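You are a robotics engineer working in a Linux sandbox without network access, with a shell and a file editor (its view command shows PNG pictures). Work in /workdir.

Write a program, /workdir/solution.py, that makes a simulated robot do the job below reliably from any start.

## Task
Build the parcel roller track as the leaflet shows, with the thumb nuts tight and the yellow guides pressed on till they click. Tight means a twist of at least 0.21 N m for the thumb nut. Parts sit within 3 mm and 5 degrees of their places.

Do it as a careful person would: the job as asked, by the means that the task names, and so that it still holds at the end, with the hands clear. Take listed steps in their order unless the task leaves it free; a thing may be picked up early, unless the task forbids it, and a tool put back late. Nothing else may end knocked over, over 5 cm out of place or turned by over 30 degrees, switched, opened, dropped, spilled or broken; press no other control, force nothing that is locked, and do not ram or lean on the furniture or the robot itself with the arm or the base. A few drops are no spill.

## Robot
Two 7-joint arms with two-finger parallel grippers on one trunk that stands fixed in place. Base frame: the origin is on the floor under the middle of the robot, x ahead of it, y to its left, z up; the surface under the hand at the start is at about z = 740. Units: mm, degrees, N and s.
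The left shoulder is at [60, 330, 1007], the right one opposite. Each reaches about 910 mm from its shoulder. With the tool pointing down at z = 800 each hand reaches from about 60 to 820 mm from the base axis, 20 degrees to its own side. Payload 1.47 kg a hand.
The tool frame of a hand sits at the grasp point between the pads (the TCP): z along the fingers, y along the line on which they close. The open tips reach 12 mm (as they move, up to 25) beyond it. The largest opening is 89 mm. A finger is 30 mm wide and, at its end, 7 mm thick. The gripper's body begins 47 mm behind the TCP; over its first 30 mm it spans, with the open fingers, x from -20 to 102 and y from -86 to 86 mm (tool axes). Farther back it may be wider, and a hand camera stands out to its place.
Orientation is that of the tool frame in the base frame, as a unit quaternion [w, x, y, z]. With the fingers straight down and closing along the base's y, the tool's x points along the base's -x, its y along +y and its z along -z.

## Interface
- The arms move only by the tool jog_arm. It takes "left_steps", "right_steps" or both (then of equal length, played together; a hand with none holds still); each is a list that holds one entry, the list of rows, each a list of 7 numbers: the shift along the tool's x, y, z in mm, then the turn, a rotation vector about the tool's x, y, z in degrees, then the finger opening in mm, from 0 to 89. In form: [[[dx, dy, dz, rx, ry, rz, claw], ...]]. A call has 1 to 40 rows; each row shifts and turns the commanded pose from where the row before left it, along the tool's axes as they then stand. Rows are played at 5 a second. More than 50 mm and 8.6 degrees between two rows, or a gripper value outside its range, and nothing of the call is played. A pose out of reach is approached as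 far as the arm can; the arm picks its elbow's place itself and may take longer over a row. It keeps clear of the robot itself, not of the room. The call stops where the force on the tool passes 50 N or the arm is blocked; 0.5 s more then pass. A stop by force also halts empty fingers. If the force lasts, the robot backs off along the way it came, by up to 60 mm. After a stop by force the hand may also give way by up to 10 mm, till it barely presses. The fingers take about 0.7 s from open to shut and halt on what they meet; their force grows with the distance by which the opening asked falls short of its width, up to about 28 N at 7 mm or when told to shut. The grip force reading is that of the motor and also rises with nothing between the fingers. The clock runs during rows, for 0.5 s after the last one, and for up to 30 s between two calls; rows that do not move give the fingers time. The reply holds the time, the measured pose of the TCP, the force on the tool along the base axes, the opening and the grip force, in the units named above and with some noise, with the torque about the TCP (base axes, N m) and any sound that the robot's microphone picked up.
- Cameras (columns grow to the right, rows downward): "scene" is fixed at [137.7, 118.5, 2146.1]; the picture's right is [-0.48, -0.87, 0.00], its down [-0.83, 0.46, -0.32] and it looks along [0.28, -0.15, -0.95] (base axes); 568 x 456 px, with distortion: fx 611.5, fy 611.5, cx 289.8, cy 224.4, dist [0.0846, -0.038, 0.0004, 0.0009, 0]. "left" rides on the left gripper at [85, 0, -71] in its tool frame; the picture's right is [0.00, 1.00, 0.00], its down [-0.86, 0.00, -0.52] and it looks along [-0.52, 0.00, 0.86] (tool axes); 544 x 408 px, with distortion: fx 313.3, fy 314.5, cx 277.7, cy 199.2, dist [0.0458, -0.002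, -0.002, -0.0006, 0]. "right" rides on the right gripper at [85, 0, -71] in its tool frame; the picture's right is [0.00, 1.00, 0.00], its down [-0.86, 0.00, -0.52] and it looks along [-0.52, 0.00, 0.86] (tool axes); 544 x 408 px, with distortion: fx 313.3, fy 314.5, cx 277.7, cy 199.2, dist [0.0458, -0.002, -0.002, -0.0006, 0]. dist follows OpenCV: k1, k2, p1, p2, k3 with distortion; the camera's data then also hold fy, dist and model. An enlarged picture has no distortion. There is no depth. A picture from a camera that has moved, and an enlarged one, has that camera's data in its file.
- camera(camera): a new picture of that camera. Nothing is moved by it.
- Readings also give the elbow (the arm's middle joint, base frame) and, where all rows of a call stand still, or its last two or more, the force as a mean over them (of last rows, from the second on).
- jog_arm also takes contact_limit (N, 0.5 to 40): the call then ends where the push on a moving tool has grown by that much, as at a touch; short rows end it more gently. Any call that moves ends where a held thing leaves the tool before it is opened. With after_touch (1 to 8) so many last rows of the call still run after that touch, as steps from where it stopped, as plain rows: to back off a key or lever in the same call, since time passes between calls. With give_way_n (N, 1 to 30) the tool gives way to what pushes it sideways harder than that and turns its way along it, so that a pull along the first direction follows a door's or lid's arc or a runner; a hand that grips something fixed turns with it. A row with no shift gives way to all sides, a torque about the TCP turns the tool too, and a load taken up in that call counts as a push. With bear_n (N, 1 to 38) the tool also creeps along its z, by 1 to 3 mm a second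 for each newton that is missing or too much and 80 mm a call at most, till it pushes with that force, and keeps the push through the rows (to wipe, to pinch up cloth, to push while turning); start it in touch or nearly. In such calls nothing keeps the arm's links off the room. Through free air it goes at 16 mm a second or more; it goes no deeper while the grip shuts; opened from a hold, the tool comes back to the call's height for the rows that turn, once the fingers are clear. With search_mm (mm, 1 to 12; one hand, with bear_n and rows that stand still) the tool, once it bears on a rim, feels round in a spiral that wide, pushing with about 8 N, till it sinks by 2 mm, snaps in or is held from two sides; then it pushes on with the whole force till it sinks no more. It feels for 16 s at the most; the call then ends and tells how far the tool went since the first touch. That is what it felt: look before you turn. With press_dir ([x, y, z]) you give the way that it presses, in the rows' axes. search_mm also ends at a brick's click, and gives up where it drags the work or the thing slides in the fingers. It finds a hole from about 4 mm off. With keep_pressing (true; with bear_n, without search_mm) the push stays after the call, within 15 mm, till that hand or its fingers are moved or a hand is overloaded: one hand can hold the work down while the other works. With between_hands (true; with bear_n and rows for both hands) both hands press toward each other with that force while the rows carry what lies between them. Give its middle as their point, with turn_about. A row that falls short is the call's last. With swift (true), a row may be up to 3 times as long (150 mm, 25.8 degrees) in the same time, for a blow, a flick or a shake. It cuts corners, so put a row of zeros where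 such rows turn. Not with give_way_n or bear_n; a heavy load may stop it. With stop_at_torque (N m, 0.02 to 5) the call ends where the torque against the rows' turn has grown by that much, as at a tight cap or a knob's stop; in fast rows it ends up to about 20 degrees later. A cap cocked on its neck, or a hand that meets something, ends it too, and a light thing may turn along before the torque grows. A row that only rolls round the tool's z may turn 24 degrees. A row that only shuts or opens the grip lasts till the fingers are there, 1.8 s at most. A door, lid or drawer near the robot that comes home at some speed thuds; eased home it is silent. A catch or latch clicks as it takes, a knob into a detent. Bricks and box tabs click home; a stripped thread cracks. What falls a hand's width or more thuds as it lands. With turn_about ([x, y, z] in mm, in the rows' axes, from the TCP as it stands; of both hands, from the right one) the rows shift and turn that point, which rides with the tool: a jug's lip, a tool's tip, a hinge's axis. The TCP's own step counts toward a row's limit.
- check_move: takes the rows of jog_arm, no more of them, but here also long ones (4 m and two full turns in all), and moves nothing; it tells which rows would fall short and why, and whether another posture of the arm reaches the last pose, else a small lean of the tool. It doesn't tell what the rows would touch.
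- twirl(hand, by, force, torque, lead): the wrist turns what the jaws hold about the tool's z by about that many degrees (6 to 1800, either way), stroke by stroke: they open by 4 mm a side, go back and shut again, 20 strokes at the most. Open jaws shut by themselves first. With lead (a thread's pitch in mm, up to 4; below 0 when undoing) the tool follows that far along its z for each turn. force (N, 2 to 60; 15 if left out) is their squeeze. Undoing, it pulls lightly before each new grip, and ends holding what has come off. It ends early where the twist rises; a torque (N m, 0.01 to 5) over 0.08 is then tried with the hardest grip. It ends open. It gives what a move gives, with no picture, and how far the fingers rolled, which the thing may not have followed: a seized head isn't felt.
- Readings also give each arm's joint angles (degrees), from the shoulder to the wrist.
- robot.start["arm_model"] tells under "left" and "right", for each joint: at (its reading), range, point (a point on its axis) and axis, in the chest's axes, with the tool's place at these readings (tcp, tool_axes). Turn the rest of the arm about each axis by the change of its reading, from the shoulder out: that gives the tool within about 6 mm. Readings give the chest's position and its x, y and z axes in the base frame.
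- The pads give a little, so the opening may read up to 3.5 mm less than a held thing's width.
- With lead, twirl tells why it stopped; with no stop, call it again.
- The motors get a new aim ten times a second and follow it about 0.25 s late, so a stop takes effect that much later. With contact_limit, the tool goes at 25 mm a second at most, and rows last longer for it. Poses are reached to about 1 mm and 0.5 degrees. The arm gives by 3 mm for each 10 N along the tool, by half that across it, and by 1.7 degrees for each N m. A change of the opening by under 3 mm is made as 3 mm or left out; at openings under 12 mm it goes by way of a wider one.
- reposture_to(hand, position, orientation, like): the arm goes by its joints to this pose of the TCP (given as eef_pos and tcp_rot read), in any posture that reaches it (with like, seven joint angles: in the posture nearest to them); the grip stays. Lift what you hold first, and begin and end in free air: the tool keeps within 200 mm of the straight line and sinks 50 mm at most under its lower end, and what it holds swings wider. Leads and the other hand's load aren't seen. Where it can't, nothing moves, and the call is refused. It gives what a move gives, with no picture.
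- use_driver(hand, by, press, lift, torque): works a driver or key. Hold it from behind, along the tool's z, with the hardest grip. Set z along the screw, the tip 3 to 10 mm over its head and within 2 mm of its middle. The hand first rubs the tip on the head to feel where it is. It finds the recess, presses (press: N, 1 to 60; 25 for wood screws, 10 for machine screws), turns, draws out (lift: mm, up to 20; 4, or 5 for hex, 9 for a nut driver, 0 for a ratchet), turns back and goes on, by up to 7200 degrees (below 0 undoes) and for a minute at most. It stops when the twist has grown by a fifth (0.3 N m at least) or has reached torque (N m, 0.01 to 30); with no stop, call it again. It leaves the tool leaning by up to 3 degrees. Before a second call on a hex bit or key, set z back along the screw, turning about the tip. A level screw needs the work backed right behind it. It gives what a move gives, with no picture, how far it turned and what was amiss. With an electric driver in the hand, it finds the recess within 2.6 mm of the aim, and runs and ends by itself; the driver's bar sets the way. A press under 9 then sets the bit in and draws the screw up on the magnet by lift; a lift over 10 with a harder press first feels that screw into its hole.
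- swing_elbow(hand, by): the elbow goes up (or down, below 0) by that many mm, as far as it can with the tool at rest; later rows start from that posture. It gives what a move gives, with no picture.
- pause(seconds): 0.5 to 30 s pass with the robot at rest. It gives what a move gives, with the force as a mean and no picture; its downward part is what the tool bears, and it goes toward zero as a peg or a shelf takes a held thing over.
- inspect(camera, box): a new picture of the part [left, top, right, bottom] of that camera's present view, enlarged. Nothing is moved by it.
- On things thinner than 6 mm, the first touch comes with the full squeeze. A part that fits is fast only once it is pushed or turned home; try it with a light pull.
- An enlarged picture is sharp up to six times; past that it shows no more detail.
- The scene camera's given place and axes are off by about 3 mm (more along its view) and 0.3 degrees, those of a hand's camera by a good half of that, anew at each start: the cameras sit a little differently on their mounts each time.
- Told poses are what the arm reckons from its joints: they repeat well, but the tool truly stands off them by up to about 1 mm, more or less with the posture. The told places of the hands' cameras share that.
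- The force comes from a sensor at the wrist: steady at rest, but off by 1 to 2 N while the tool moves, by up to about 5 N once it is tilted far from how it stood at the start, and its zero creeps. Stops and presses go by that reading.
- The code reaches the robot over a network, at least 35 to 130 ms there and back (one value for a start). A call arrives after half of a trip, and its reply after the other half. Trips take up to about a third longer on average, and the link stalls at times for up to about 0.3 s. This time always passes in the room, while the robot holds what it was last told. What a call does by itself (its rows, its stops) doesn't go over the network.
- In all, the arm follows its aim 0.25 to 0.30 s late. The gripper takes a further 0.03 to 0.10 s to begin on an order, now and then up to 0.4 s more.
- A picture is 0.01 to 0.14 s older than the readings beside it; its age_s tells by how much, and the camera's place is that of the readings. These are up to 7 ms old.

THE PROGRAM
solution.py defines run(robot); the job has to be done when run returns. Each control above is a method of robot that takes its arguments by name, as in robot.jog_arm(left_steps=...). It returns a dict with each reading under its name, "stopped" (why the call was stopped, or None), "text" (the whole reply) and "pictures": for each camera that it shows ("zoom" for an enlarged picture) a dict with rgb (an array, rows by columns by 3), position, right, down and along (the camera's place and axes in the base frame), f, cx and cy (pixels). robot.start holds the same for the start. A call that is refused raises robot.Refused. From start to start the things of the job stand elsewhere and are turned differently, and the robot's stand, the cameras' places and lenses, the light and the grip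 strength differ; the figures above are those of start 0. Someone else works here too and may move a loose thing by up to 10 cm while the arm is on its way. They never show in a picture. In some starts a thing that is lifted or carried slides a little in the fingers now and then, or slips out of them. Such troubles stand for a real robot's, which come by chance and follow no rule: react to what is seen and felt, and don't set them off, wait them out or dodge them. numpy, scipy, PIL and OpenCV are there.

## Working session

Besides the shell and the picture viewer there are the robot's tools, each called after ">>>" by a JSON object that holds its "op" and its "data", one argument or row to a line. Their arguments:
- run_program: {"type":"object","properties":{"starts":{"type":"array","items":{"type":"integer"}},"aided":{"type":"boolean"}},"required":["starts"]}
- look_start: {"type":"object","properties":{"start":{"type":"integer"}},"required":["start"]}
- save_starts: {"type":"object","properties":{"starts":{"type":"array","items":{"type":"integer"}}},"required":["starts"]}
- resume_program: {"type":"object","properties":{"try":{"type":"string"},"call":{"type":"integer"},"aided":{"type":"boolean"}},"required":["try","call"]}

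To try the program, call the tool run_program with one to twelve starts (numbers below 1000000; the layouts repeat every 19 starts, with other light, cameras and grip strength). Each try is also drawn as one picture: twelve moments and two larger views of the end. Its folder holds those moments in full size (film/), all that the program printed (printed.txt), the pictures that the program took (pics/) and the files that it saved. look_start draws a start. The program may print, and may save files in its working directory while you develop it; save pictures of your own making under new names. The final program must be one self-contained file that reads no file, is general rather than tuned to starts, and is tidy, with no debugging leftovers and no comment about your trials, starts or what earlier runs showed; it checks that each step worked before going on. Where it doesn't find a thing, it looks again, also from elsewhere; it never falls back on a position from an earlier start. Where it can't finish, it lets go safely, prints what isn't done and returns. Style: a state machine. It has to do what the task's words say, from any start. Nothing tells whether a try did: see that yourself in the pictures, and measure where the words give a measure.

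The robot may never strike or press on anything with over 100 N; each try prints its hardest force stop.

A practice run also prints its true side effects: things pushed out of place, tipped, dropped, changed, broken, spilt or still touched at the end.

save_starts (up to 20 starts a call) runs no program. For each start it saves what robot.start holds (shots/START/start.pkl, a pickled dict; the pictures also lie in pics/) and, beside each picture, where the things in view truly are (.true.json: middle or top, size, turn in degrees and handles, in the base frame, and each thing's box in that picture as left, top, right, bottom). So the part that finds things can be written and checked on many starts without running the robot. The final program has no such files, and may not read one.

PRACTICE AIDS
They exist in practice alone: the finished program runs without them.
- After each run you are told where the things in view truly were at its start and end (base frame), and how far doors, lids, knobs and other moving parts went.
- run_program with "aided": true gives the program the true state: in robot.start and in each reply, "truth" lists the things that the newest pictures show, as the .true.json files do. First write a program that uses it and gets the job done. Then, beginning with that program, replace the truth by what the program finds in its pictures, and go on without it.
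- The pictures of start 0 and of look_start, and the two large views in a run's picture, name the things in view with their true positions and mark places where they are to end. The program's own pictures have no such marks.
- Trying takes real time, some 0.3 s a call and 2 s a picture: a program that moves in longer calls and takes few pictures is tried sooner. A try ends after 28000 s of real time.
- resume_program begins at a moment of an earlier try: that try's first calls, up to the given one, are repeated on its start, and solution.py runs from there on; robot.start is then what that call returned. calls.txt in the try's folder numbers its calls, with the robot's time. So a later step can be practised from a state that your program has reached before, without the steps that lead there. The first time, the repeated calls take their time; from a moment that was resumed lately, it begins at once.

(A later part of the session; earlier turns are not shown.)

```bash
cd /workdir && cat dev/conf.json && cat dev/build.sh && cat dev/dbg.py && wc -l src/*.py
```

```text
{"troubles": 3, "clock": 1900, "survey_only": 1}
#!/bin/bash
# build.sh [extra files]: joins the sources into solution.py
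cd /workdir; python - "$@" <<'P'
import sys,glob
parts=[open(f).read().strip('\n') for f in sorted(glob.glob('dev/src/*.py'))+sys.argv[1:]]
open('solution.py','w').write('\n\n\n'.join(parts)+'\n')
P
python -m py_compile solution.py && wc -l solution.py
# ---- development overlay: logging and snapshots ----
import pickle, time, os, json, traceback, io, warnings
warnings.simplefilter("ignore")
np.set_printoptions(suppress=True, precision=2, linewidth=200)
_LOG = []
_NAMED = {}
for _n, _k in dict(RAIL=RAIL, NUT=NUT, ROLLER=ROLLER, GUIDE=GUIDE, STOP=STOP).items():
    _NAMED[_n] = _k
    for _i, _l in enumerate(_k.lies):
        _NAMED[f"{_n}.{_i}"] = _l
        _NAMED[f"{_n}.{_i}.shape"] = _l.shape
for _n in "BED ROOM CHOCKS Job Arm Table Slot Part Plan View Shape Solid State Fit".split():
    _NAMED[_n] = globals()[_n]
_IDS = {id(v): k for k, v in _NAMED.items()}


class _Spy:
    def __init__(self, robot):
        self._r, self.start, self.Refused, self.calls, self.clock, self.last = robot, robot.start, robot.Refused, 0, 0.0, robot.start
        self.pics, self.truth = 0, None
    def __getattr__(self, name):
        f = getattr(self._r, name)
        def call(**kw):
            self.calls += 1
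            try:
                r = f(**kw)
            except self.Refused as e:
                log(f"   #{self.calls} {name} REFUSED {e}")
                raise
            self.clock, self.last = r.get("clock", self.clock), r
            self.pics += bool(r.get("pictures"))
            if r.get("truth"): self.truth = r["truth"]
            side = "left" if "left_steps" in kw or "left" in (kw.get("hand"), kw.get("camera")) else "right"
            if name == "camera":
                log(f"   #{self.calls} camera {kw['camera']}")
            elif name != "inspect":
                rows = kw.get(side + "_steps", [[]])[0]
                heard = re.findall(r"heard[^\n]*", r["text"])
                opts = {k: v for k, v in kw.items() if not k.endswith("_steps") and k not in ("like", "orientation", "position", "hand", "camera")}
                log(f"   #{self.calls} t={self.clock:.1f} {name} {side[0]} n={len(rows)} {opts or ''} p={r.get(side+'_eef_pos')} F={r.get(side+'_contact_force')} T={r.get(side+'_wrist_torque')} w={r.get(side+'_width')} {r['stopped'] or ''} {heard or ''}")
            return r
        return call


def log(text):
    with open("log.txt", "a") as f:
        f.write(text + "\n")


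def _six(p):
    return np.r_[p[:3, 3], Rotation.from_matrix(p[:3, :3]).as_euler("xyz", degrees=True)].round(1).tolist()


def _dump(obj, path, spy):
    class P(pickle.Pickler):
        def persistent_id(self, o):
            return "robot" if o is spy else _IDS.get(id(o))
    with open(path, "wb") as f:
        P(f).dump(obj)


def _load(path, spy):
    class U(pickle.Unpickler):
        def persistent_load(self, key):
            return spy if key == "robot" else _NAMED[key]
    with open(path, "rb") as f:
        return U(f).load()


def _view_state(self):
    return {k: (v.astype(np.float16) if k == "rgb" else v) for k, v in self.__dict__.items() if k not in ("edges", "paints")}
def _view_set(self, d):
    self.__dict__.update(d); self.rgb = self.rgb.astype(np.float32)
View.__getstate__, View.__setstate__ = _view_state, _view_set


def _wrap(owner, name, after):
    f = getattr(owner, name) if not isinstance(owner, dict) else owner[name]
    def g(*a, **k):
        r = f(*a, **k)
        try:
            after(r, *a, **k)
        except Exception as e:
            log(f"   (log failed {name}: {e!r})")
        return r
    if isinstance(owner, dict): owner[name] = g
    else: setattr(owner, name, g)


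_FITS = []
_wrap(globals(), "refine", lambda r, views, shape, pose, *a, **k: _FITS.append((r, pose)))
_BEST = []
_wrap(globals(), "best_fit", lambda r, *a: _BEST.append(r[1]))
def _m():
    return f"match {_FITS[-1][0].match:.2f}/{_FITS[-1][0].amount:.0f}"
_old_held = Job.locate_held
def _locate_held(self, view, *a, **k):
    before, n = self.held, len(_FITS)
    try:
        return _old_held(self, view, *a, **k)
    finally:
        log(f"  held {[round(f.match, 2) for f, _ in _FITS[n:]] or [0]} change {untwist(invert(before) @ self.held).round(1).tolist()} pose {_six(self.arm.pose @ self.held)}")
Job.locate_held = _locate_held
_old_track = Job.locate_track
def _locate_track(self, view, *a, **k):
    before = self.table.bed
    try:
        return _old_track(self, view, *a, **k)
    finally:
        log(f"  track {_m()} change {untwist(invert(before) @ self.table.bed).round(2).tolist()} bed {_six(self.table.bed)}")
Job.locate_track = _locate_track
_wrap(Job, "locate_laid", lambda r, self, view, slot, *a, **k: log(f"  laid {slot.kind.name} {_m()} off-home {untwist(invert(slot.home) @ invert(self.table.bed) @ _FITS[-1][0].pose).round(1).tolist()}" + (f" misfit {np.round(self.table.misfit(slot, r), 1)}" if r is not None else " NONE")))
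_wrap(globals(), "fit_closely", lambda r, views, part, table: log(f"  closely {r.kind.name} lie {r.kind.lies.index(r.lie)} match {_BEST[-1].match:.2f}/{_BEST[-1].amount:.0f} {_six(r.pose)} from {_six(part.pose)}"))
_wrap(globals(), "find_parts", lambda r, *a: [log(f"  found {p.kind.name} {s:.2f} lie {p.kind.lies.index(p.lie)} {_six(p.pose)}") for s, p in r] + [log("  found ---")])
_wrap(globals(), "fit_finger_tips", lambda r, views: log(f"  tips {len(views)} {r.match:.2f} {[round(f.match, 2) for f, _ in _FITS[-9:]]} singly {[round(judge([v], OPEN_FINGER_TIPS, r.pose).match, 2) for v in views]}"))
_wrap(Arm, "calibrate", lambda r, self: log(f"  calibrate {self.side} {None if self.mount_fix is None else untwist(self.mount_fix).round(2).tolist()}"))
def _plan_log(r, self):
    p = r[0]
    log(f"  plan {r[1].name} " + ("NONE" if p is None else f"{p.arm.side} cost {p.cost:.1f} open {p.opening} tool-in-part {_six(invert(p.held))} grip {_six(p.grip)} goal {_six(p.goal)} slack {p.arm.slack(p.grip):.0f},{p.arm.slack(p.goal @ invert(p.held)):.0f}"))
_wrap(Job, "make_plan", _plan_log)
_LOOKS = []
def _look_log(r, self):
    _LOOKS.append(dict(call=self.robot.calls, pic=self.robot.pics, side=self.side, pose=r.pose, tool=self.pose, width=self.width, truth=self.robot.truth))
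_wrap(Arm, "look", _look_log)
_OVER = []
def _over_log(r, self, *a):
    _OVER.append(dict(call=self.robot.calls, pic=self.robot.pics, side=self.side, pose=r.pose, blind=np.packbits(r.blind), truth=self.robot.truth))
_wrap(Arm, "overview", _over_log)

_old_step = Job.step
def _step(self, state):
    spy = self.robot
    os.makedirs("snap", exist_ok=True)
    _dump((self, state, spy.calls, spy.pics), f"snap/{spy.calls:04d}_{state.name}.pkl", spy)
    number = self.table.slots.index(self.slot) + 1 if self.slot else 0
    log(f"{state.name} call {spy.calls} t={spy.clock:.0f} cpu={time.process_time():.0f} slot {number} {self.slot.kind.name if self.slot else ''}")
    troubles = self.troubles
    r = _old_step(self, state)
    if self.troubles != troubles:
        log(f"!! TROUBLE in {state.name}")
    return r
Job.step = _step
_print = print
def print(*a):
    log("PRINT " + " ".join(map(str, a)))
    _print(*a)


def run(robot):
    spy = _Spy(robot)
    conf = json.load(open("/workdir/dev/conf.json")) if os.path.exists("/workdir/dev/conf.json") else {}
    state, job = State.CALIBRATE, None
    if conf.get("skip_tighten"):
        def _skip(self):
            self.reviewed.add(NUT)
            return self.finish_slot()
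        Job.tighten = _skip
    try:
        if conf.get("resume") and robot.start["clock"] > 0:
            job, state, spy.calls, spy.pics = _load(conf["resume"], spy)
            for arm in job.arms:
                arm.reading = robot.start
        else:
            job = Job(spy)
        while state is not State.END:
            if conf.get("until") and job.table and job.table.slots[conf["until"] - 1].done:
                break
            if conf.get("survey_only") and state is State.CHOOSE:
                break
            if job.troubles >= conf.get("troubles", 99) or spy.clock > conf.get("clock", 1e9):
                break
            state = job.step(state)
        _print(f"t={spy.clock:.0f} calls={spy.calls} pics={spy.pics} cpu={time.process_time():.0f} troubles={job.troubles} done={''.join('x' if s.done else '.' for s in job.table.slots)} {[(i+1, s.doubt) for i, s in enumerate(job.table.slots) if s.doubt]}")
    except Exception:
        log(traceback.format_exc())
        _print(traceback.format_exc()[-300:])
    finally:
        pickle.dump(_LOOKS, open("looks.pkl", "wb"))
        pickle.dump(_OVER, open("over.pkl", "wb"))wc: 'src/*.py': No such file or directory
```

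```bash
cd /workdir && cat src/00_head.py src/10_shapes.py src/20_vision.py
```

```text
cat: src/00_head.py: No such file or directory
cat: src/10_shapes.py: No such file or directory
cat: src/20_vision.py: No such file or directory
```

```bash
cd /workdir/dev && echo '{"troubles":9,"clock":1900}' > conf.json && ./build.sh dev/dbg.py && wc -l src/*.py && cat src/00_head.py src/10_shapes.py src/20_vision.py
```

```text
2233 solution.py
   84 src/00_head.py
  277 src/10_shapes.py
  252 src/20_vision.py
  179 src/25_table.py
  240 src/30_survey.py
  271 src/40_arm.py
  226 src/50_plan.py
  509 src/60_job.py
 2038 total
"""Builds the parcel roller track: rails, thumb nuts, rollers, side guides and end stop.

Things are found by fitting the edges of their models to the pictures, roughly in the scene
camera and then finely in a hand camera. The job is a state machine (class Job). Lengths are in
mm, angles in degrees and forces in N; a pose is a 4 x 4 matrix, in the base frame unless stated.
"""
import itertools
import math
import re
from dataclasses import dataclass, replace
from enum import Enum, auto
from functools import cached_property, lru_cache

import cv2
import numpy as np
from scipy.optimize import linear_sum_assignment
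from scipy.spatial import ConvexHull
from scipy.spatial.transform import Rotation

TABLE_Z, MAT_Z, BED_Z = 740.0, 749.0, 756.0


# --------------------------------------------------------------------------------------------
# Poses
# --------------------------------------------------------------------------------------------

def make_pose(position, axes):
    pose = np.eye(4)
    pose[:3, :3], pose[:3, 3] = axes, position
    return pose


def shift(x=0.0, y=0.0, z=0.0):
    return make_pose((x, y, z), np.eye(3))


def turn(x=0.0, y=0.0, z=0.0):
    """The pose that turns by the rotation vector (x, y, z)."""
    return make_pose((0, 0, 0), cv2.Rodrigues(np.radians([x, y, z]))[0])


def twist(six):
    return shift(*six[:3]) @ turn(*six[3:])


def untwist(pose):
    return np.r_[pose[:3, 3], Rotation.from_matrix(pose[:3, :3]).as_rotvec(degrees=True)]


def invert(pose):
    return make_pose(-pose[:3, :3].T @ pose[:3, 3], pose[:3, :3].T)


def place(pose, points):
    return np.asarray(points, float) @ pose[:3, :3].T + pose[:3, 3]


def raised(pose, by):
    return shift(z=by) @ pose


def heading_of(vector):
    return math.degrees(math.atan2(vector[1], vector[0]))


def wrap(angle, period=360.0):
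    return (angle + period / 2) % period - period / 2


def levelled(pose):
    """The pose with its z set upright."""
    return shift(*pose[:3, 3]) @ turn(z=heading_of(pose[:3, 0]))


def angle_between(a, b):
    return math.degrees(math.acos(max(-1.0, min(1.0, float(np.dot(a, b))))))


def apart(a, b):
    return float(np.linalg.norm(a[:3, 3] - b[:3, 3]))


def ramp(value, zero, one):
    return np.clip((value - zero) / (one - zero), 0.0, 1.0)
# --------------------------------------------------------------------------------------------
# Models of the things
# --------------------------------------------------------------------------------------------

METAL, BLACK, YELLOW, RED, BLUE, WHITE, SHADE = range(7)


def block(xs, ys, zs):
    return np.array(list(itertools.product(xs, ys, zs)), float)


def lathe(profile, at=(0.0, 0.0), sides=24, lobes=0.0):
    """Corners of a round body along z from (radius, z) pairs; lobes is the height of six ribs."""
    angle = np.arange(sides) * 2 * np.pi / sides
    ribs = lobes * np.cos(6 * angle)
    return np.vstack([np.c_[at[0] + (r + ribs) * np.cos(angle), at[1] + (r + ribs) * np.sin(angle),
                            np.full(sides, z)] for r, z in profile])


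class Solid:
    """A convex piece of a thing, in one paint."""

    def __init__(self, paint, corners):
        self.paint, self.corners = paint, np.asarray(corners, float)
        self.hull = ConvexHull(self.corners)
        planes = np.unique(self.hull.equations.round(4), axis=0)
        self.normals, self.offsets = planes[:, :3], planes[:, 3]

    def depth(self, points):
        """How far outside the points lie; below 0 is inside."""
        return (points @ self.normals.T + self.offsets).max(axis=-1)

    def hides(self, eye, points):
        at_eye = self.normals @ eye + self.offsets + 0.04
        fall = at_eye - (points @ self.normals.T + self.offsets + 0.04)
        crossing = at_eye / np.where(np.abs(fall) < 1e-9, 1e-9, fall)
        enters = np.where(fall > -1e-9, crossing, 0.0).max(axis=1).clip(min=0.0)
        leaves = np.where(fall <= -1e-9, crossing, 1.0).min(axis=1).clip(max=1.0)
        return enters < leaves

    def cover(self, points, up, margin):
        """How far the points have to go along up for all to stay clear of the solid by margin."""
        rate = self.normals @ up
        rate[np.abs(rate) < 1e-6] = 1e-6
        crossing = (margin - self.offsets - points @ self.normals.T) / rate
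        enters, leaves = crossing[:, rate < 0].max(axis=1), crossing[:, rate > 0].min(axis=1)
        return leaves[enters < leaves].max(initial=-np.inf)

    def edge_samples(self):
        """Rows of: point, step along the edge, the normals of its two faces, paint."""
        rows, normals, facets = [], self.hull.equations[:, :3], self.hull.simplices
        for a, neighbours in enumerate(self.hull.neighbors):
            for b in neighbours[neighbours > a]:
                if normals[a] @ normals[b] < 0.9999:
                    start, end = self.corners[np.intersect1d(facets[a], facets[b])]
                    count = math.ceil(np.linalg.norm(end - start) ** 0.6 / 1.2)
                    step = (end - start) / count
                    rows += [np.r_[start + (k + 0.5) * step, step, normals[a], normals[b],
                                   self.paint] for k in range(count)]
        return np.array(rows)


class Shape:
    """A thing as a union of convex solids."""

    def __init__(self, solids):
        self.solids = solids
        self.corners = np.vstack([solid.corners for solid in solids])
        self.low, self.high = self.corners.min(axis=0), self.corners.max(axis=0)
        self.size = self.high - self.low
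        self.box = block(*zip(self.low, self.high))

    @cached_property
    def edges(self):
        """Samples of the edges that are not buried in another solid."""
        kept = []
        for solid in self.solids:
            rows = solid.edge_samples()
            for other in self.solids:
                if other is not solid:
                    rows = rows[other.depth(rows[:, :3]) > 0.03]
            kept.append(rows)
        return np.vstack(kept)

    @cached_property
    def skin(self):
        """Points on the shape, about 4 mm apart along its edges."""
        points = np.vstack([self.corners, self.edges[:, :3]])
        return points[np.unique((points / 4).round(), axis=0, return_index=True)[1]]

    def moved(self, pose):
        return Shape([Solid(solid.paint, place(pose, solid.corners)) for solid in self.solids])

    def laid(self, rotation):
        """The shape turned, with its origin in the middle of its box."""
        turned = self.moved(rotation)
        return turned.moved(shift(*-(turned.low + turned.high) / 2))


STUD_X, STUD_Y, STUD_HEIGHT, SOCKET_X = 152.0, 66.0, 17.0, 152.0
NOTCH_XS = 38.0 * np.arange(-3, 4)
LIP_HEIGHT = 5.5
MAT_RANGES = ((-451, 451), (-231, 131))     # along the bed's x and y, as it lies at the start
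TABLE_RANGES = ((-660, 660), (-262, 230))
LEAFLET_RANGES = ((-300, 300), (145, 545))


def room_shape():
    """The table, the mat and the leaflet's tent, in the frame of the bed at the start."""
    table, (front, back) = TABLE_Z - BED_Z, LEAFLET_RANGES[1]
    return Shape([Solid(SHADE, block((-1000, 1000), (-400, 800), (-60, table))),
                  Solid(SHADE, block(*MAT_RANGES, (table, MAT_Z - BED_Z))),
                  Solid(WHITE, [(x, y, z) for x in LEAFLET_RANGES[0]
                                for y, z in ((front, table), ((front + back) / 2, 140), (back, table))])])


def bed_shape():
    """The bed; its origin is the middle of its top and x runs along the arrow."""
    solids = [Solid(BLUE, block((-180, 180), (-85, 85), (-7, 0))),
              Solid(WHITE, block((-60, 20), (-8, 8), (0.1, 0.2))),
              Solid(WHITE, [(x, y, z) for x, y in ((18, -22.5), (18, 22.5), (60, 0))
                            for z in (0.1, 0.2)]),
              Solid(BLUE, block((SOCKET_X - 9.4, SOCKET_X + 9.4), (-28.4, 28.4), (-1, 19.7))),
              Solid(METAL, block((SOCKET_X - 9.5, SOCKET_X + 9.5), (-28.5, 28.5), (19.8, 19.9)))]
    for at in itertools.product((-STUD_X, STUD_X), (-STUD_Y, STUD_Y)):
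        solids.append(Solid(METAL, lathe([(3.9, -1), (3.9, STUD_HEIGHT - 0.7)], at, sides=12)))
    return Shape(solids)


def rail_shape():
    solids = [Solid(METAL, block((-166, 166), (-13, 13), (0, 4))),
              Solid(METAL, block((-128, 128), (-4, 4), (2, 19)))]
    walls = np.r_[-128.0, NOTCH_XS, 128.0]
    for left, right in zip(walls, walls[1:]):
        start, end = float(left > -128), float(right < 128)
        solids.append(Solid(METAL, np.vstack([
            block((left + 3.3 * start, right - 3.3 * end), (-4, 4), (2, 26)),
            block((left + 6.3 * start, right - 6.3 * end), (-4, 4), (34,))])))
    for x in (-STUD_X, STUD_X):
        solids.append(Solid(SHADE, lathe([(4.8, 4.1), (4.8, 4.2)], (x, 0), sides=12)))
    return Shape(solids)


def nut_shape():
    return Shape([Solid(BLACK, lathe([(8.6, 0), (8.6, 20)])),
                  Solid(BLACK, lathe([(12.7, 17.5), (14.85, 23.5), (14.85, 33.7), (13.5, 37)],
                                     sides=36, lobes=0.8))])


def roller_shape():
    solids = [Solid(METAL, lathe([(11.55, -56), (12.55, -55), (12.55, 55), (11.55, 56)]))]
    for end in (-1, 1):
        solids += [Solid(BLACK, lathe([(5, 55.5 * end), (5, 60.5 * end), (4.5, 61 * end)], sides=12)),
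                   Solid(METAL, lathe([(2.85, 60.5 * end), (2.85, 71 * end)], sides=12))]
    return Shape(solids).moved(turn(y=90))


def guide_shape():
    """A bar, and under it the two lips that snap onto a rail."""
    bar = block((-127.3, 127.3), (-6.6, 6.6), (LIP_HEIGHT, 21))
    lips = [block((-125.8, 125.8), (4.3 * side, 6.55 * side), (0, 6)) for side in (-1, 1)]
    return Shape([Solid(YELLOW, corners) for corners in (bar, *lips)])


def stop_shape():
    return Shape([Solid(RED, np.vstack([block((-25, 25), (-6, 6), (-29, 29)),
                                        block((-23.5, 23.5), (-4.5, 4.5), (-31, 31))]))])


def tip_reach(opening):
    """How far the finger tips stand beyond the TCP."""
    return float(np.interp(opening, (0, 20, 35, 45, 60, 89), (23.9, 24.8, 24.2, 23.1, 20.7, 12.0)))


def finger_blocks(opening):
    """Corners of the fingers' tips, shanks and links, in the tool frame."""
    inner, tip = opening / 2, tip_reach(opening)
    pieces = []
    for side in (-1, 1):
        def slab(thickness, *heights):
            return block((-15, 15), (side * inner, side * (inner + thickness)), heights)
        pieces += [slab(6.5, tip, tip - 18), slab(12, tip - 17, tip - 40),
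                   np.vstack([slab(16, tip - 38), slab(48 - inner / 4, tip - 68)])]
    return pieces


@lru_cache
def hand_points(opening):
    """Points on the fingers, the gripper's body, its camera and the wrist, in the tool frame."""
    pieces = finger_blocks(opening) + [block((-20, 20), (-60, 60), (-47, -110)),
                                       block((20, 102), (-18, 18), (-50, -95)),
                                       block((-45, 45), (-45, 45), (-110, -250))]
    shape = Shape([Solid(BLACK, corners) for corners in pieces])
    return np.vstack([shape.corners, shape.skin])


def open_finger_tips():
    """The outline of the fully open finger tips that a hand camera sees, in the tool frame."""
    solids = []
    for side in (-1, 1):
        solids += [Solid(BLACK, block((-0.7, 14.3), (side * 46.3, side * 52.45), (-5.4, 11.55))),
                   Solid(BLACK, block((-14.7, 13.3), (side * 44.45, side * 47.3), (-21.4, 11.05)))]
    shape = Shape(solids).moved(invert(CAMERA_TILT) @ shift(0.42, 0, -0.69))
    x, _, z = place(CAMERA_TILT, shape.edges[:, :3]).T
    shape.edges = shape.edges[(z > -5) | ((x < -2) & (z > -20))]
    return shape


CAMERA_TILT = turn(y=-31.2)
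CAMERA_IN_TOOL = shift(85, 0, -71) @ CAMERA_TILT @ turn(z=90)
OPEN_FINGER_TIPS = open_finger_tips()
ROOM, BED = room_shape(), bed_shape()
CHOCKS = Shape([Solid(SHADE, block((-29, 29), (-18, 18), (-12.3, -4.7)))])      # under a roller


@dataclass(frozen=True, eq=False)
class Lie:
    """A way in which a part can rest. Its z is up, and the fingers close on it along y."""
    shape: Shape
    roll: float             # about x, from the upright lie to this one
    width: float            # between the pads
    depth: float            # of the finger tips under its top
    spots: tuple = (0,)     # along x, where it may be gripped
    ways: tuple = (0,)      # headings to try, from that of its look from above
    leaning: tuple = (0, 0)     # about x and y, by which it leans at rest
    is_round: bool = False


def make_lie(shape, rotation, *rest, **named):
    return Lie(shape.laid(turn(z=rotation[2]) @ turn(*rotation[:2])), rotation[0], *rest, **named)


@dataclass(frozen=True, eq=False)
class Kind:
    name: str
    paint: int
    lies: tuple             # the upright one first
    bar: tuple              # length and width of its look from above, and that look's height
    entry: float            # how far it sinks between first meeting its place and resting there
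    proud: float            # how much too high it rests until it is made fast
    pecks: tuple            # steps along x and y and about z by which to feel for its place
    bedding: float = 0      # the push with which the hand that holds it sets it in
    push: float = 0         # the most that it takes to press it home

    @property
    def upright(self):
        return self.lies[0]

    @property
    def is_long(self):
        return self.upright.shape.size[0] > 100


RAIL_SPOTS = (0, -19, 19, -57, 57, -95, 95)
GUIDE_SPOTS = (0, -25, 25, -55, 55, -75, 75)
RAIL = Kind("rail", METAL,
            (make_lie(rail_shape(), (0, 0, 0), 8, 24, RAIL_SPOTS),
             make_lie(rail_shape(), (90, 0, 0), 34, 23, RAIL_SPOTS, (0, 180), (16.7, 0))),
            (332, 26, 753), 17, 0, (1.2, 1.2, 0.4))
NUT = Kind("thumb nut", BLACK,
           (make_lie(nut_shape(), (0, 0, 0), 31, 13, ways=(0, 30), is_round=True),
            make_lie(nut_shape(), (0, 90, 0), 31, 22, (5,), tuple(range(0, 360, 30)), (0, -16.5)),
            make_lie(nut_shape(), (0, 180, 0), 31, 30, ways=(0, 30), is_round=True)),
           (26, 26, 774), 6, 7, (1.5, 1.5, 0))
ROLLER = Kind("roller", METAL,
              (make_lie(roller_shape(), (0, 0, 0), 25, 16, (0, -15, 15, -30, 30)),),
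              (113, 25, 762), 15, 0, (1.2, 1.5, 0))
GUIDE = Kind("side guide", YELLOW,
             (make_lie(guide_shape(), (0, 0, 0), 14, 12, GUIDE_SPOTS),
              make_lie(guide_shape(), (90, 0, 0), 21, 11, GUIDE_SPOTS, (0, 180)),
              make_lie(guide_shape(), (180, 0, 0), 14, 16, GUIDE_SPOTS)),
             (256, 14, 760), 4, 1.3, (0, 1.3, 0.5), bedding=8, push=34)
STOP = Kind("end stop", RED,
            (make_lie(stop_shape(), (0, 0, 0), 12, 22, ways=(0, 90)),
             make_lie(stop_shape(), (0, 90, 0), 12, 22, (0, 15), (0, 90)),
             make_lie(stop_shape(), (90, 0, 90), 50, 10, (0, 15), (0, 45, 90, 135))),
            (50, 14, 775), 20, 0, (1.3, 1.3, 0), bedding=24, push=24)
# --------------------------------------------------------------------------------------------
# Vision: fitting models to pictures
# --------------------------------------------------------------------------------------------

SEEN, PLAINLY_SEEN, WELL_SEEN = 0.27, 0.37, 0.45     # degrees to which a model matches a picture


def sample(image, uv):
    flat = uv.reshape(len(uv), -1, 2).astype(np.float32)
    values = cv2.remap(image, flat, None, cv2.INTER_LINEAR, borderMode=cv2.BORDER_REPLICATE)
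    return values.reshape(uv.shape[:-1] + image.shape[2:])


def edge_field(rgb):
    """Per pixel the doubled direction of the colour gradient; its length nears 1 at an edge."""
    level = cv2.blur(rgb.mean(axis=2), (5, 5))[..., None] + 15.0
    gx, gy = (cv2.Sobel(rgb, cv2.CV_32F, *order) / (8 * level) for order in ((1, 0), (0, 1)))
    xx, yy, xy = (gx * gx).sum(axis=2), (gy * gy).sum(axis=2), (gx * gy).sum(axis=2)
    total = xx + yy + 6 * np.median(xx + yy) + 0.03 ** 2
    return np.dstack([(xx - yy) / total, 2 * xy / total]).astype(np.float32)


def paint_field(rgb):
    """Per pixel how well it matches each paint, from 0 to 1."""
    red, green, blue = np.moveaxis(np.log(rgb + 3.0), 2, 0)
    warm, cool = red - green + 0.1, blue - green
    tinge = np.maximum(np.abs(warm), np.abs(cool))
    light = rgb.max(axis=2)
    mat = light[(tinge < 0.1) & (light > 55)]
    light = light / (np.percentile(mat, 40) if mat.size > 500 else 100.0)
    grey = ramp(tinge, 0.36, 0.22)
    paints = {METAL: grey * ramp(light, 0.25, 0.45),
              BLACK: ramp(light, 0.72, 0.52) * ramp(tinge, 0.6, 0.35) * ramp(cool - warm, 0.5, 0.3),
              YELLOW: ramp(cool + warm, -0.35, -0.6) * ramp(cool, -0.4, -0.6) * ramp(warm, 0.75, 0.55),
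              RED: ramp(warm, 0.55, 0.85) * ramp(cool, -0.75, -0.45),
              BLUE: ramp(cool - warm, 0.2, 0.4),
              WHITE: grey * ramp(light, 0.8, 1.1),
              SHADE: ramp(light, 1.3, 0.8)}
    return np.dstack([paints[paint] for paint in sorted(paints)]).astype(np.float32)


@dataclass
class Outline:
    """The edges of a shape that one view shows."""
    view: "View"
    points: np.ndarray      # in the shape's frame
    normals: np.ndarray     # in the picture, pointing away from the shape
    weights: np.ndarray
    paints: np.ndarray
    rim: np.ndarray         # on the silhouette, as opposed to a crease

    def pixels(self, pose):
        return self.view.pixel(place(pose, self.points))

    def slopes(self, pose):
        """How the pixels move with each of the pose's six freedoms."""
        here = self.pixels(pose)
        return np.stack([(self.pixels(pose @ twist(step)) - here) / 0.05
                         for step in 0.05 * np.eye(6)], axis=-1)

    def paint_match(self, uv):
        """Whether the paint lies inside the edge and, at a rim, not outside. uv is (n, k, 2)."""
        height, width, count = self.view.paints.shape
        found = []
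        for side in (-2.0, 2.0):
            u, v = np.moveaxis(np.rint(uv + side * self.normals[:, None]).astype(int), -1, 0)
            index = (v.clip(0, height - 1) * width + u.clip(0, width - 1)) * count
            found.append(self.view.paints.ravel()[index + self.paints[:, None]])
        plain = self.rim & (self.paints != METAL) & (self.paints != SHADE)
        return (0.1 + 0.9 * found[0]) * (1.0 - 0.6 * plain[:, None] * found[1])

    def response(self, uv):
        """How well the picture shows each edge at the pixels uv, from 0 to 1."""
        edges = sample(self.view.edges, uv)
        nx, ny = self.normals[:, :1], self.normals[:, 1:]
        along_normal = edges[..., 0] * (nx * nx - ny * ny) + edges[..., 1] * 2 * nx * ny
        return along_normal.clip(min=0.0) * self.paint_match(uv)

    def nearest_edges(self, pose, radius):
        """The best edge within radius pixels of each sample: its pixel and its quality."""
        offsets = np.arange(-radius - 1, radius + 1.01, 0.5)
        line = self.pixels(pose)[:, None] + offsets[:, None] * self.normals[:, None]
        sideways = self.normals[:, None, ::-1] * (1, -1)
        colour = sum(sample(self.view.rgb, line + s * sideways) for s in (-1, 0, 1)) / 3
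        slope = np.linalg.norm(colour[:, 2:] - colour[:, :-2], axis=2)
        before, peak, after = slope[:, :-2], slope[:, 1:-1], slope[:, 2:]
        line, offsets = line[:, 2:-2], offsets[2:-2]
        quality = peak / (peak + 0.06 * colour[:, 2:-2].mean(axis=2) + 1.5) * self.response(line)
        quality *= (peak >= before) & (peak > after)
        best = np.arange(len(line)), (quality * np.exp(-(offsets / radius) ** 2)).argmax(axis=1)
        bend = np.minimum(before[best] - 2 * peak[best] + after[best], -1e-6)
        finer = (0.25 * (before[best] - after[best]) / bend).clip(-0.25, 0.25)
        return line[best] + finer[:, None] * self.normals, quality[best]


class View:
    """A picture with its camera. blind marks the pixels that show the robot itself."""

    def __init__(self, picture):
        self.pose = make_pose(picture["position"],
                              np.c_[picture["right"], picture["down"], picture["along"]])
        self.focus = np.array([picture["f"], picture.get("fy", picture["f"])], float)
        self.centre = np.array([picture["cx"], picture["cy"]], float) - 0.5
        self.dist = picture.get("dist")
        self.rgb = cv2.GaussianBlur(np.asarray(picture["rgb"], np.float32), (0, 0), 0.7)
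        self.blind = np.zeros(self.rgb.shape[:2], np.uint8)

    @cached_property
    def edges(self):
        return edge_field(self.rgb)

    @cached_property
    def paints(self):
        return paint_field(self.rgb)

    def pixel(self, points):
        """Where points of the base frame show; those behind the camera land far outside."""
        local = (points - self.pose[:3, 3]) @ self.pose[:3, :3]
        flat = (local[..., :2] / local[..., 2:].clip(min=1.0)).clip(-2.0, 2.0)
        if self.dist is not None:
            k1, k2, p1, p2, k3 = self.dist
            x, y = flat[..., 0], flat[..., 1]
            r2 = x * x + y * y
            gain = 1 + r2 * (k1 + r2 * (k2 + r2 * k3))
            flat = np.stack([x * gain + 2 * p1 * x * y + p2 * (r2 + 2 * x * x),
                             y * gain + p1 * (r2 + 2 * y * y) + 2 * p2 * x * y], axis=-1)
        return self.centre + self.focus * flat

    def shows(self, uv, margin=4):
        height, width = self.blind.shape
        u, v = np.moveaxis(np.rint(uv).astype(int), -1, 0)
        inside = (u >= margin) & (u < width - margin) & (v >= margin) & (v < height - margin)
        return inside & (self.blind[v.clip(0, height - 1), u.clip(0, width - 1)] == 0)

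    def mask(self, bodies):
        """The pixels that convex bodies, given by their corners, cover; with a small margin."""
        covered = np.zeros_like(self.blind)
        for corners in bodies:
            cv2.fillConvexPoly(covered, cv2.convexHull(self.pixel(corners).round().astype(np.int32)), 1)
        return cv2.dilate(covered, np.ones((9, 9)))

    def outline(self, shape, pose, others=()):
        """The visible edges of the shape; others holds the (shape, pose) pairs that may hide it."""
        rows, eye = shape.edges, place(invert(pose), self.pose[:3, 3])
        sight = eye - rows[:, :3]
        sight /= np.linalg.norm(sight, axis=1, keepdims=True)
        first, second = (sight * rows[:, 6:9]).sum(axis=1), (sight * rows[:, 9:12]).sum(axis=1)
        rim = first * second <= 0
        sharp = ((rows[:, 6:9] * rows[:, 9:12]).sum(axis=1) < 0.85) & (rows[:, 12] != BLACK)
        keep = rim | (sharp & (np.maximum(first, second) > 0.35))
        keep &= self.shows(self.pixel(place(pose, rows[:, :3])))
        rows, rim = rows[keep], rim[keep]
        for other, other_pose in [(shape, pose), *others]:
            to_other = invert(other_pose)
            eye, points = place(to_other, self.pose[:3, 3]), place(to_other @ pose, rows[:, :3])
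            seen = ~np.any([solid.hides(eye, points) for solid in other.solids], axis=0)
            rows, rim = rows[seen], rim[seen]
        here = self.pixel(place(pose, rows[:, :3]))
        run = self.pixel(place(pose, rows[:, :3] + rows[:, 3:6])) - here
        outward = self.pixel(place(pose, rows[:, :3] + rows[:, 6:9] + rows[:, 9:12])) - here
        length = np.linalg.norm(run, axis=1) + 1e-9
        normals = run[:, ::-1] * (1, -1) / length[:, None]
        normals *= np.where((normals * outward).sum(axis=1) < 0, -1, 1)[:, None]
        weights = np.minimum(length / 4, 1) * np.where(rim, 1, 0.8) * unstacked(here, normals, length, rim)
        keep = weights > 0
        return Outline(self, rows[keep, :3], normals[keep], weights[keep],
                       rows[keep, 12].astype(int), rim[keep])


def unstacked(uv, normals, lengths, rim):
    """Weights that let edges too close to tell apart count once, as the outermost rim among them."""
    tangents = normals[:, ::-1] * (1, -1)
    outside = uv @ normals.T - (uv * normals).sum(axis=1)
    along = uv @ tangents.T - (uv * tangents).sum(axis=1)
    alike = normals @ normals.T
    twins = (np.abs(outside) < 2.5) & (np.abs(along) <= lengths / 2 + 1e-6) & (np.abs(alike) > 0.9)
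    keep = ~(twins & rim & (~rim[:, None] | ((outside < -0.01) & (alike > 0)))).any(axis=1)
    return keep / (twins & keep).sum(axis=1).clip(min=1)


@dataclass
class Fit:
    pose: np.ndarray
    match: float        # the share of the expected edges that the pictures show
    amount: float       # how many edge samples were expected


def outlines_of(views, shape, pose, others):
    near = [(other, at) for other, at in others
            if apart(at, pose) < 100 + (other.size.max() + shape.size.max()) / 2]
    return [o for o in (view.outline(shape, pose, near) for view in views) if len(o.points)]


def judge(views, shape, pose, others=()):
    """How well the views show the shape at this pose. Each of its four sides has to show."""
    shown, amounts = np.zeros(4), np.zeros(4)
    for outline in outlines_of(views, shape, pose, others):
        here = outline.pixels(pose)
        target, quality = outline.nearest_edges(pose, 1.5)
        seen = np.sqrt(quality) * np.exp(-((target - here) ** 2).sum(axis=1) / 1.5 ** 2)
        lengthwise = (outline.pixels(pose @ shift(x=1)) - here).mean(axis=0)
        angles = np.degrees(np.arctan2(*outline.normals.T[::-1])) - heading_of(lengthwise)
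        sides = np.rint(angles / 90).astype(int) % 4
        shown += np.bincount(sides, outline.weights * seen, 4)
        amounts += np.bincount(sides, outline.weights, 4)
    if not amounts.any():
        return Fit(pose, 0.0, 0.0)
    shares = np.log(shown / amounts.clip(min=1e-6) + 0.05)
    return Fit(pose, math.exp(np.average(shares, weights=amounts.clip(max=8))) - 0.05, amounts.sum())


def search(views, shape, pose, spans, others=()):
    """The best pose on grids that reach spans along each of the six freedoms, two at a time."""
    outlines = outlines_of(views, shape, pose, others)
    if not outlines:
        return pose
    slopes, grids, best = np.vstack([outline.slopes(pose) for outline in outlines]), {}, np.zeros(6)
    for axis in np.flatnonzero(spans):
        pixels = spans[axis] * np.percentile(np.linalg.norm(slopes[..., axis], axis=1), 80)
        grids[axis] = np.linspace(-spans[axis], spans[axis], 2 * int(min(pixels / 1.4, 14)) + 3)
    pairs = [pair for pair in ((1, 5), (0, 1), (2, 4), (0, 2), (0, 5)) if set(pair) <= set(grids)]
    for pair in (pairs or [tuple(grids)]) * 2:
        values = np.array(list(itertools.product(*(grids[axis] for axis in pair))))
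        trials = np.tile(best, (len(values), 1))
        trials[:, pair] = values
        turns = Rotation.from_rotvec(trials[:, 3:], degrees=True).as_matrix()
        scores = 0.0
        for outline in outlines:
            points = (turns @ outline.points.T).transpose(2, 0, 1) + trials[:, :3]
            scores += outline.weights @ outline.response(outline.view.pixel(place(pose, points)))
        scores *= 1 - 0.03 * ((values / np.take(spans, pair)) ** 2).sum(axis=1)
        best = trials[scores.argmax()]
    return pose @ twist(best)


def refine(views, shape, pose, spread, others=(), prior=None):
    """Pulls the model's edges onto the pictures'. spread is the doubt in prior's six freedoms."""
    to_prior = invert(pose if prior is None else prior)
    stiffness = np.diag(1.0 / np.square(spread))
    for radius in (3.0, 2.0, 1.5):
        outlines = outlines_of(views, shape, pose, others)
        targets = [outline.nearest_edges(pose, radius) for outline in outlines]
        for _ in range(3):
            normal, pull = stiffness.copy(), -stiffness @ untwist(to_prior @ pose)
            for outline, (target, quality) in zip(outlines, targets):
                miss = ((target - outline.pixels(pose)) * outline.normals).sum(axis=1)
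                slopes = np.einsum("ni,nij->nj", outline.normals, outline.slopes(pose))
                weights = outline.weights * quality / (1 + (miss / (0.35 * radius)) ** 2)
                normal += slopes.T @ (slopes * weights[:, None])
                pull += slopes.T @ (weights * miss)
            pose = pose @ twist(np.linalg.solve(normal, pull))
    return judge(views, shape, pose, others)
```

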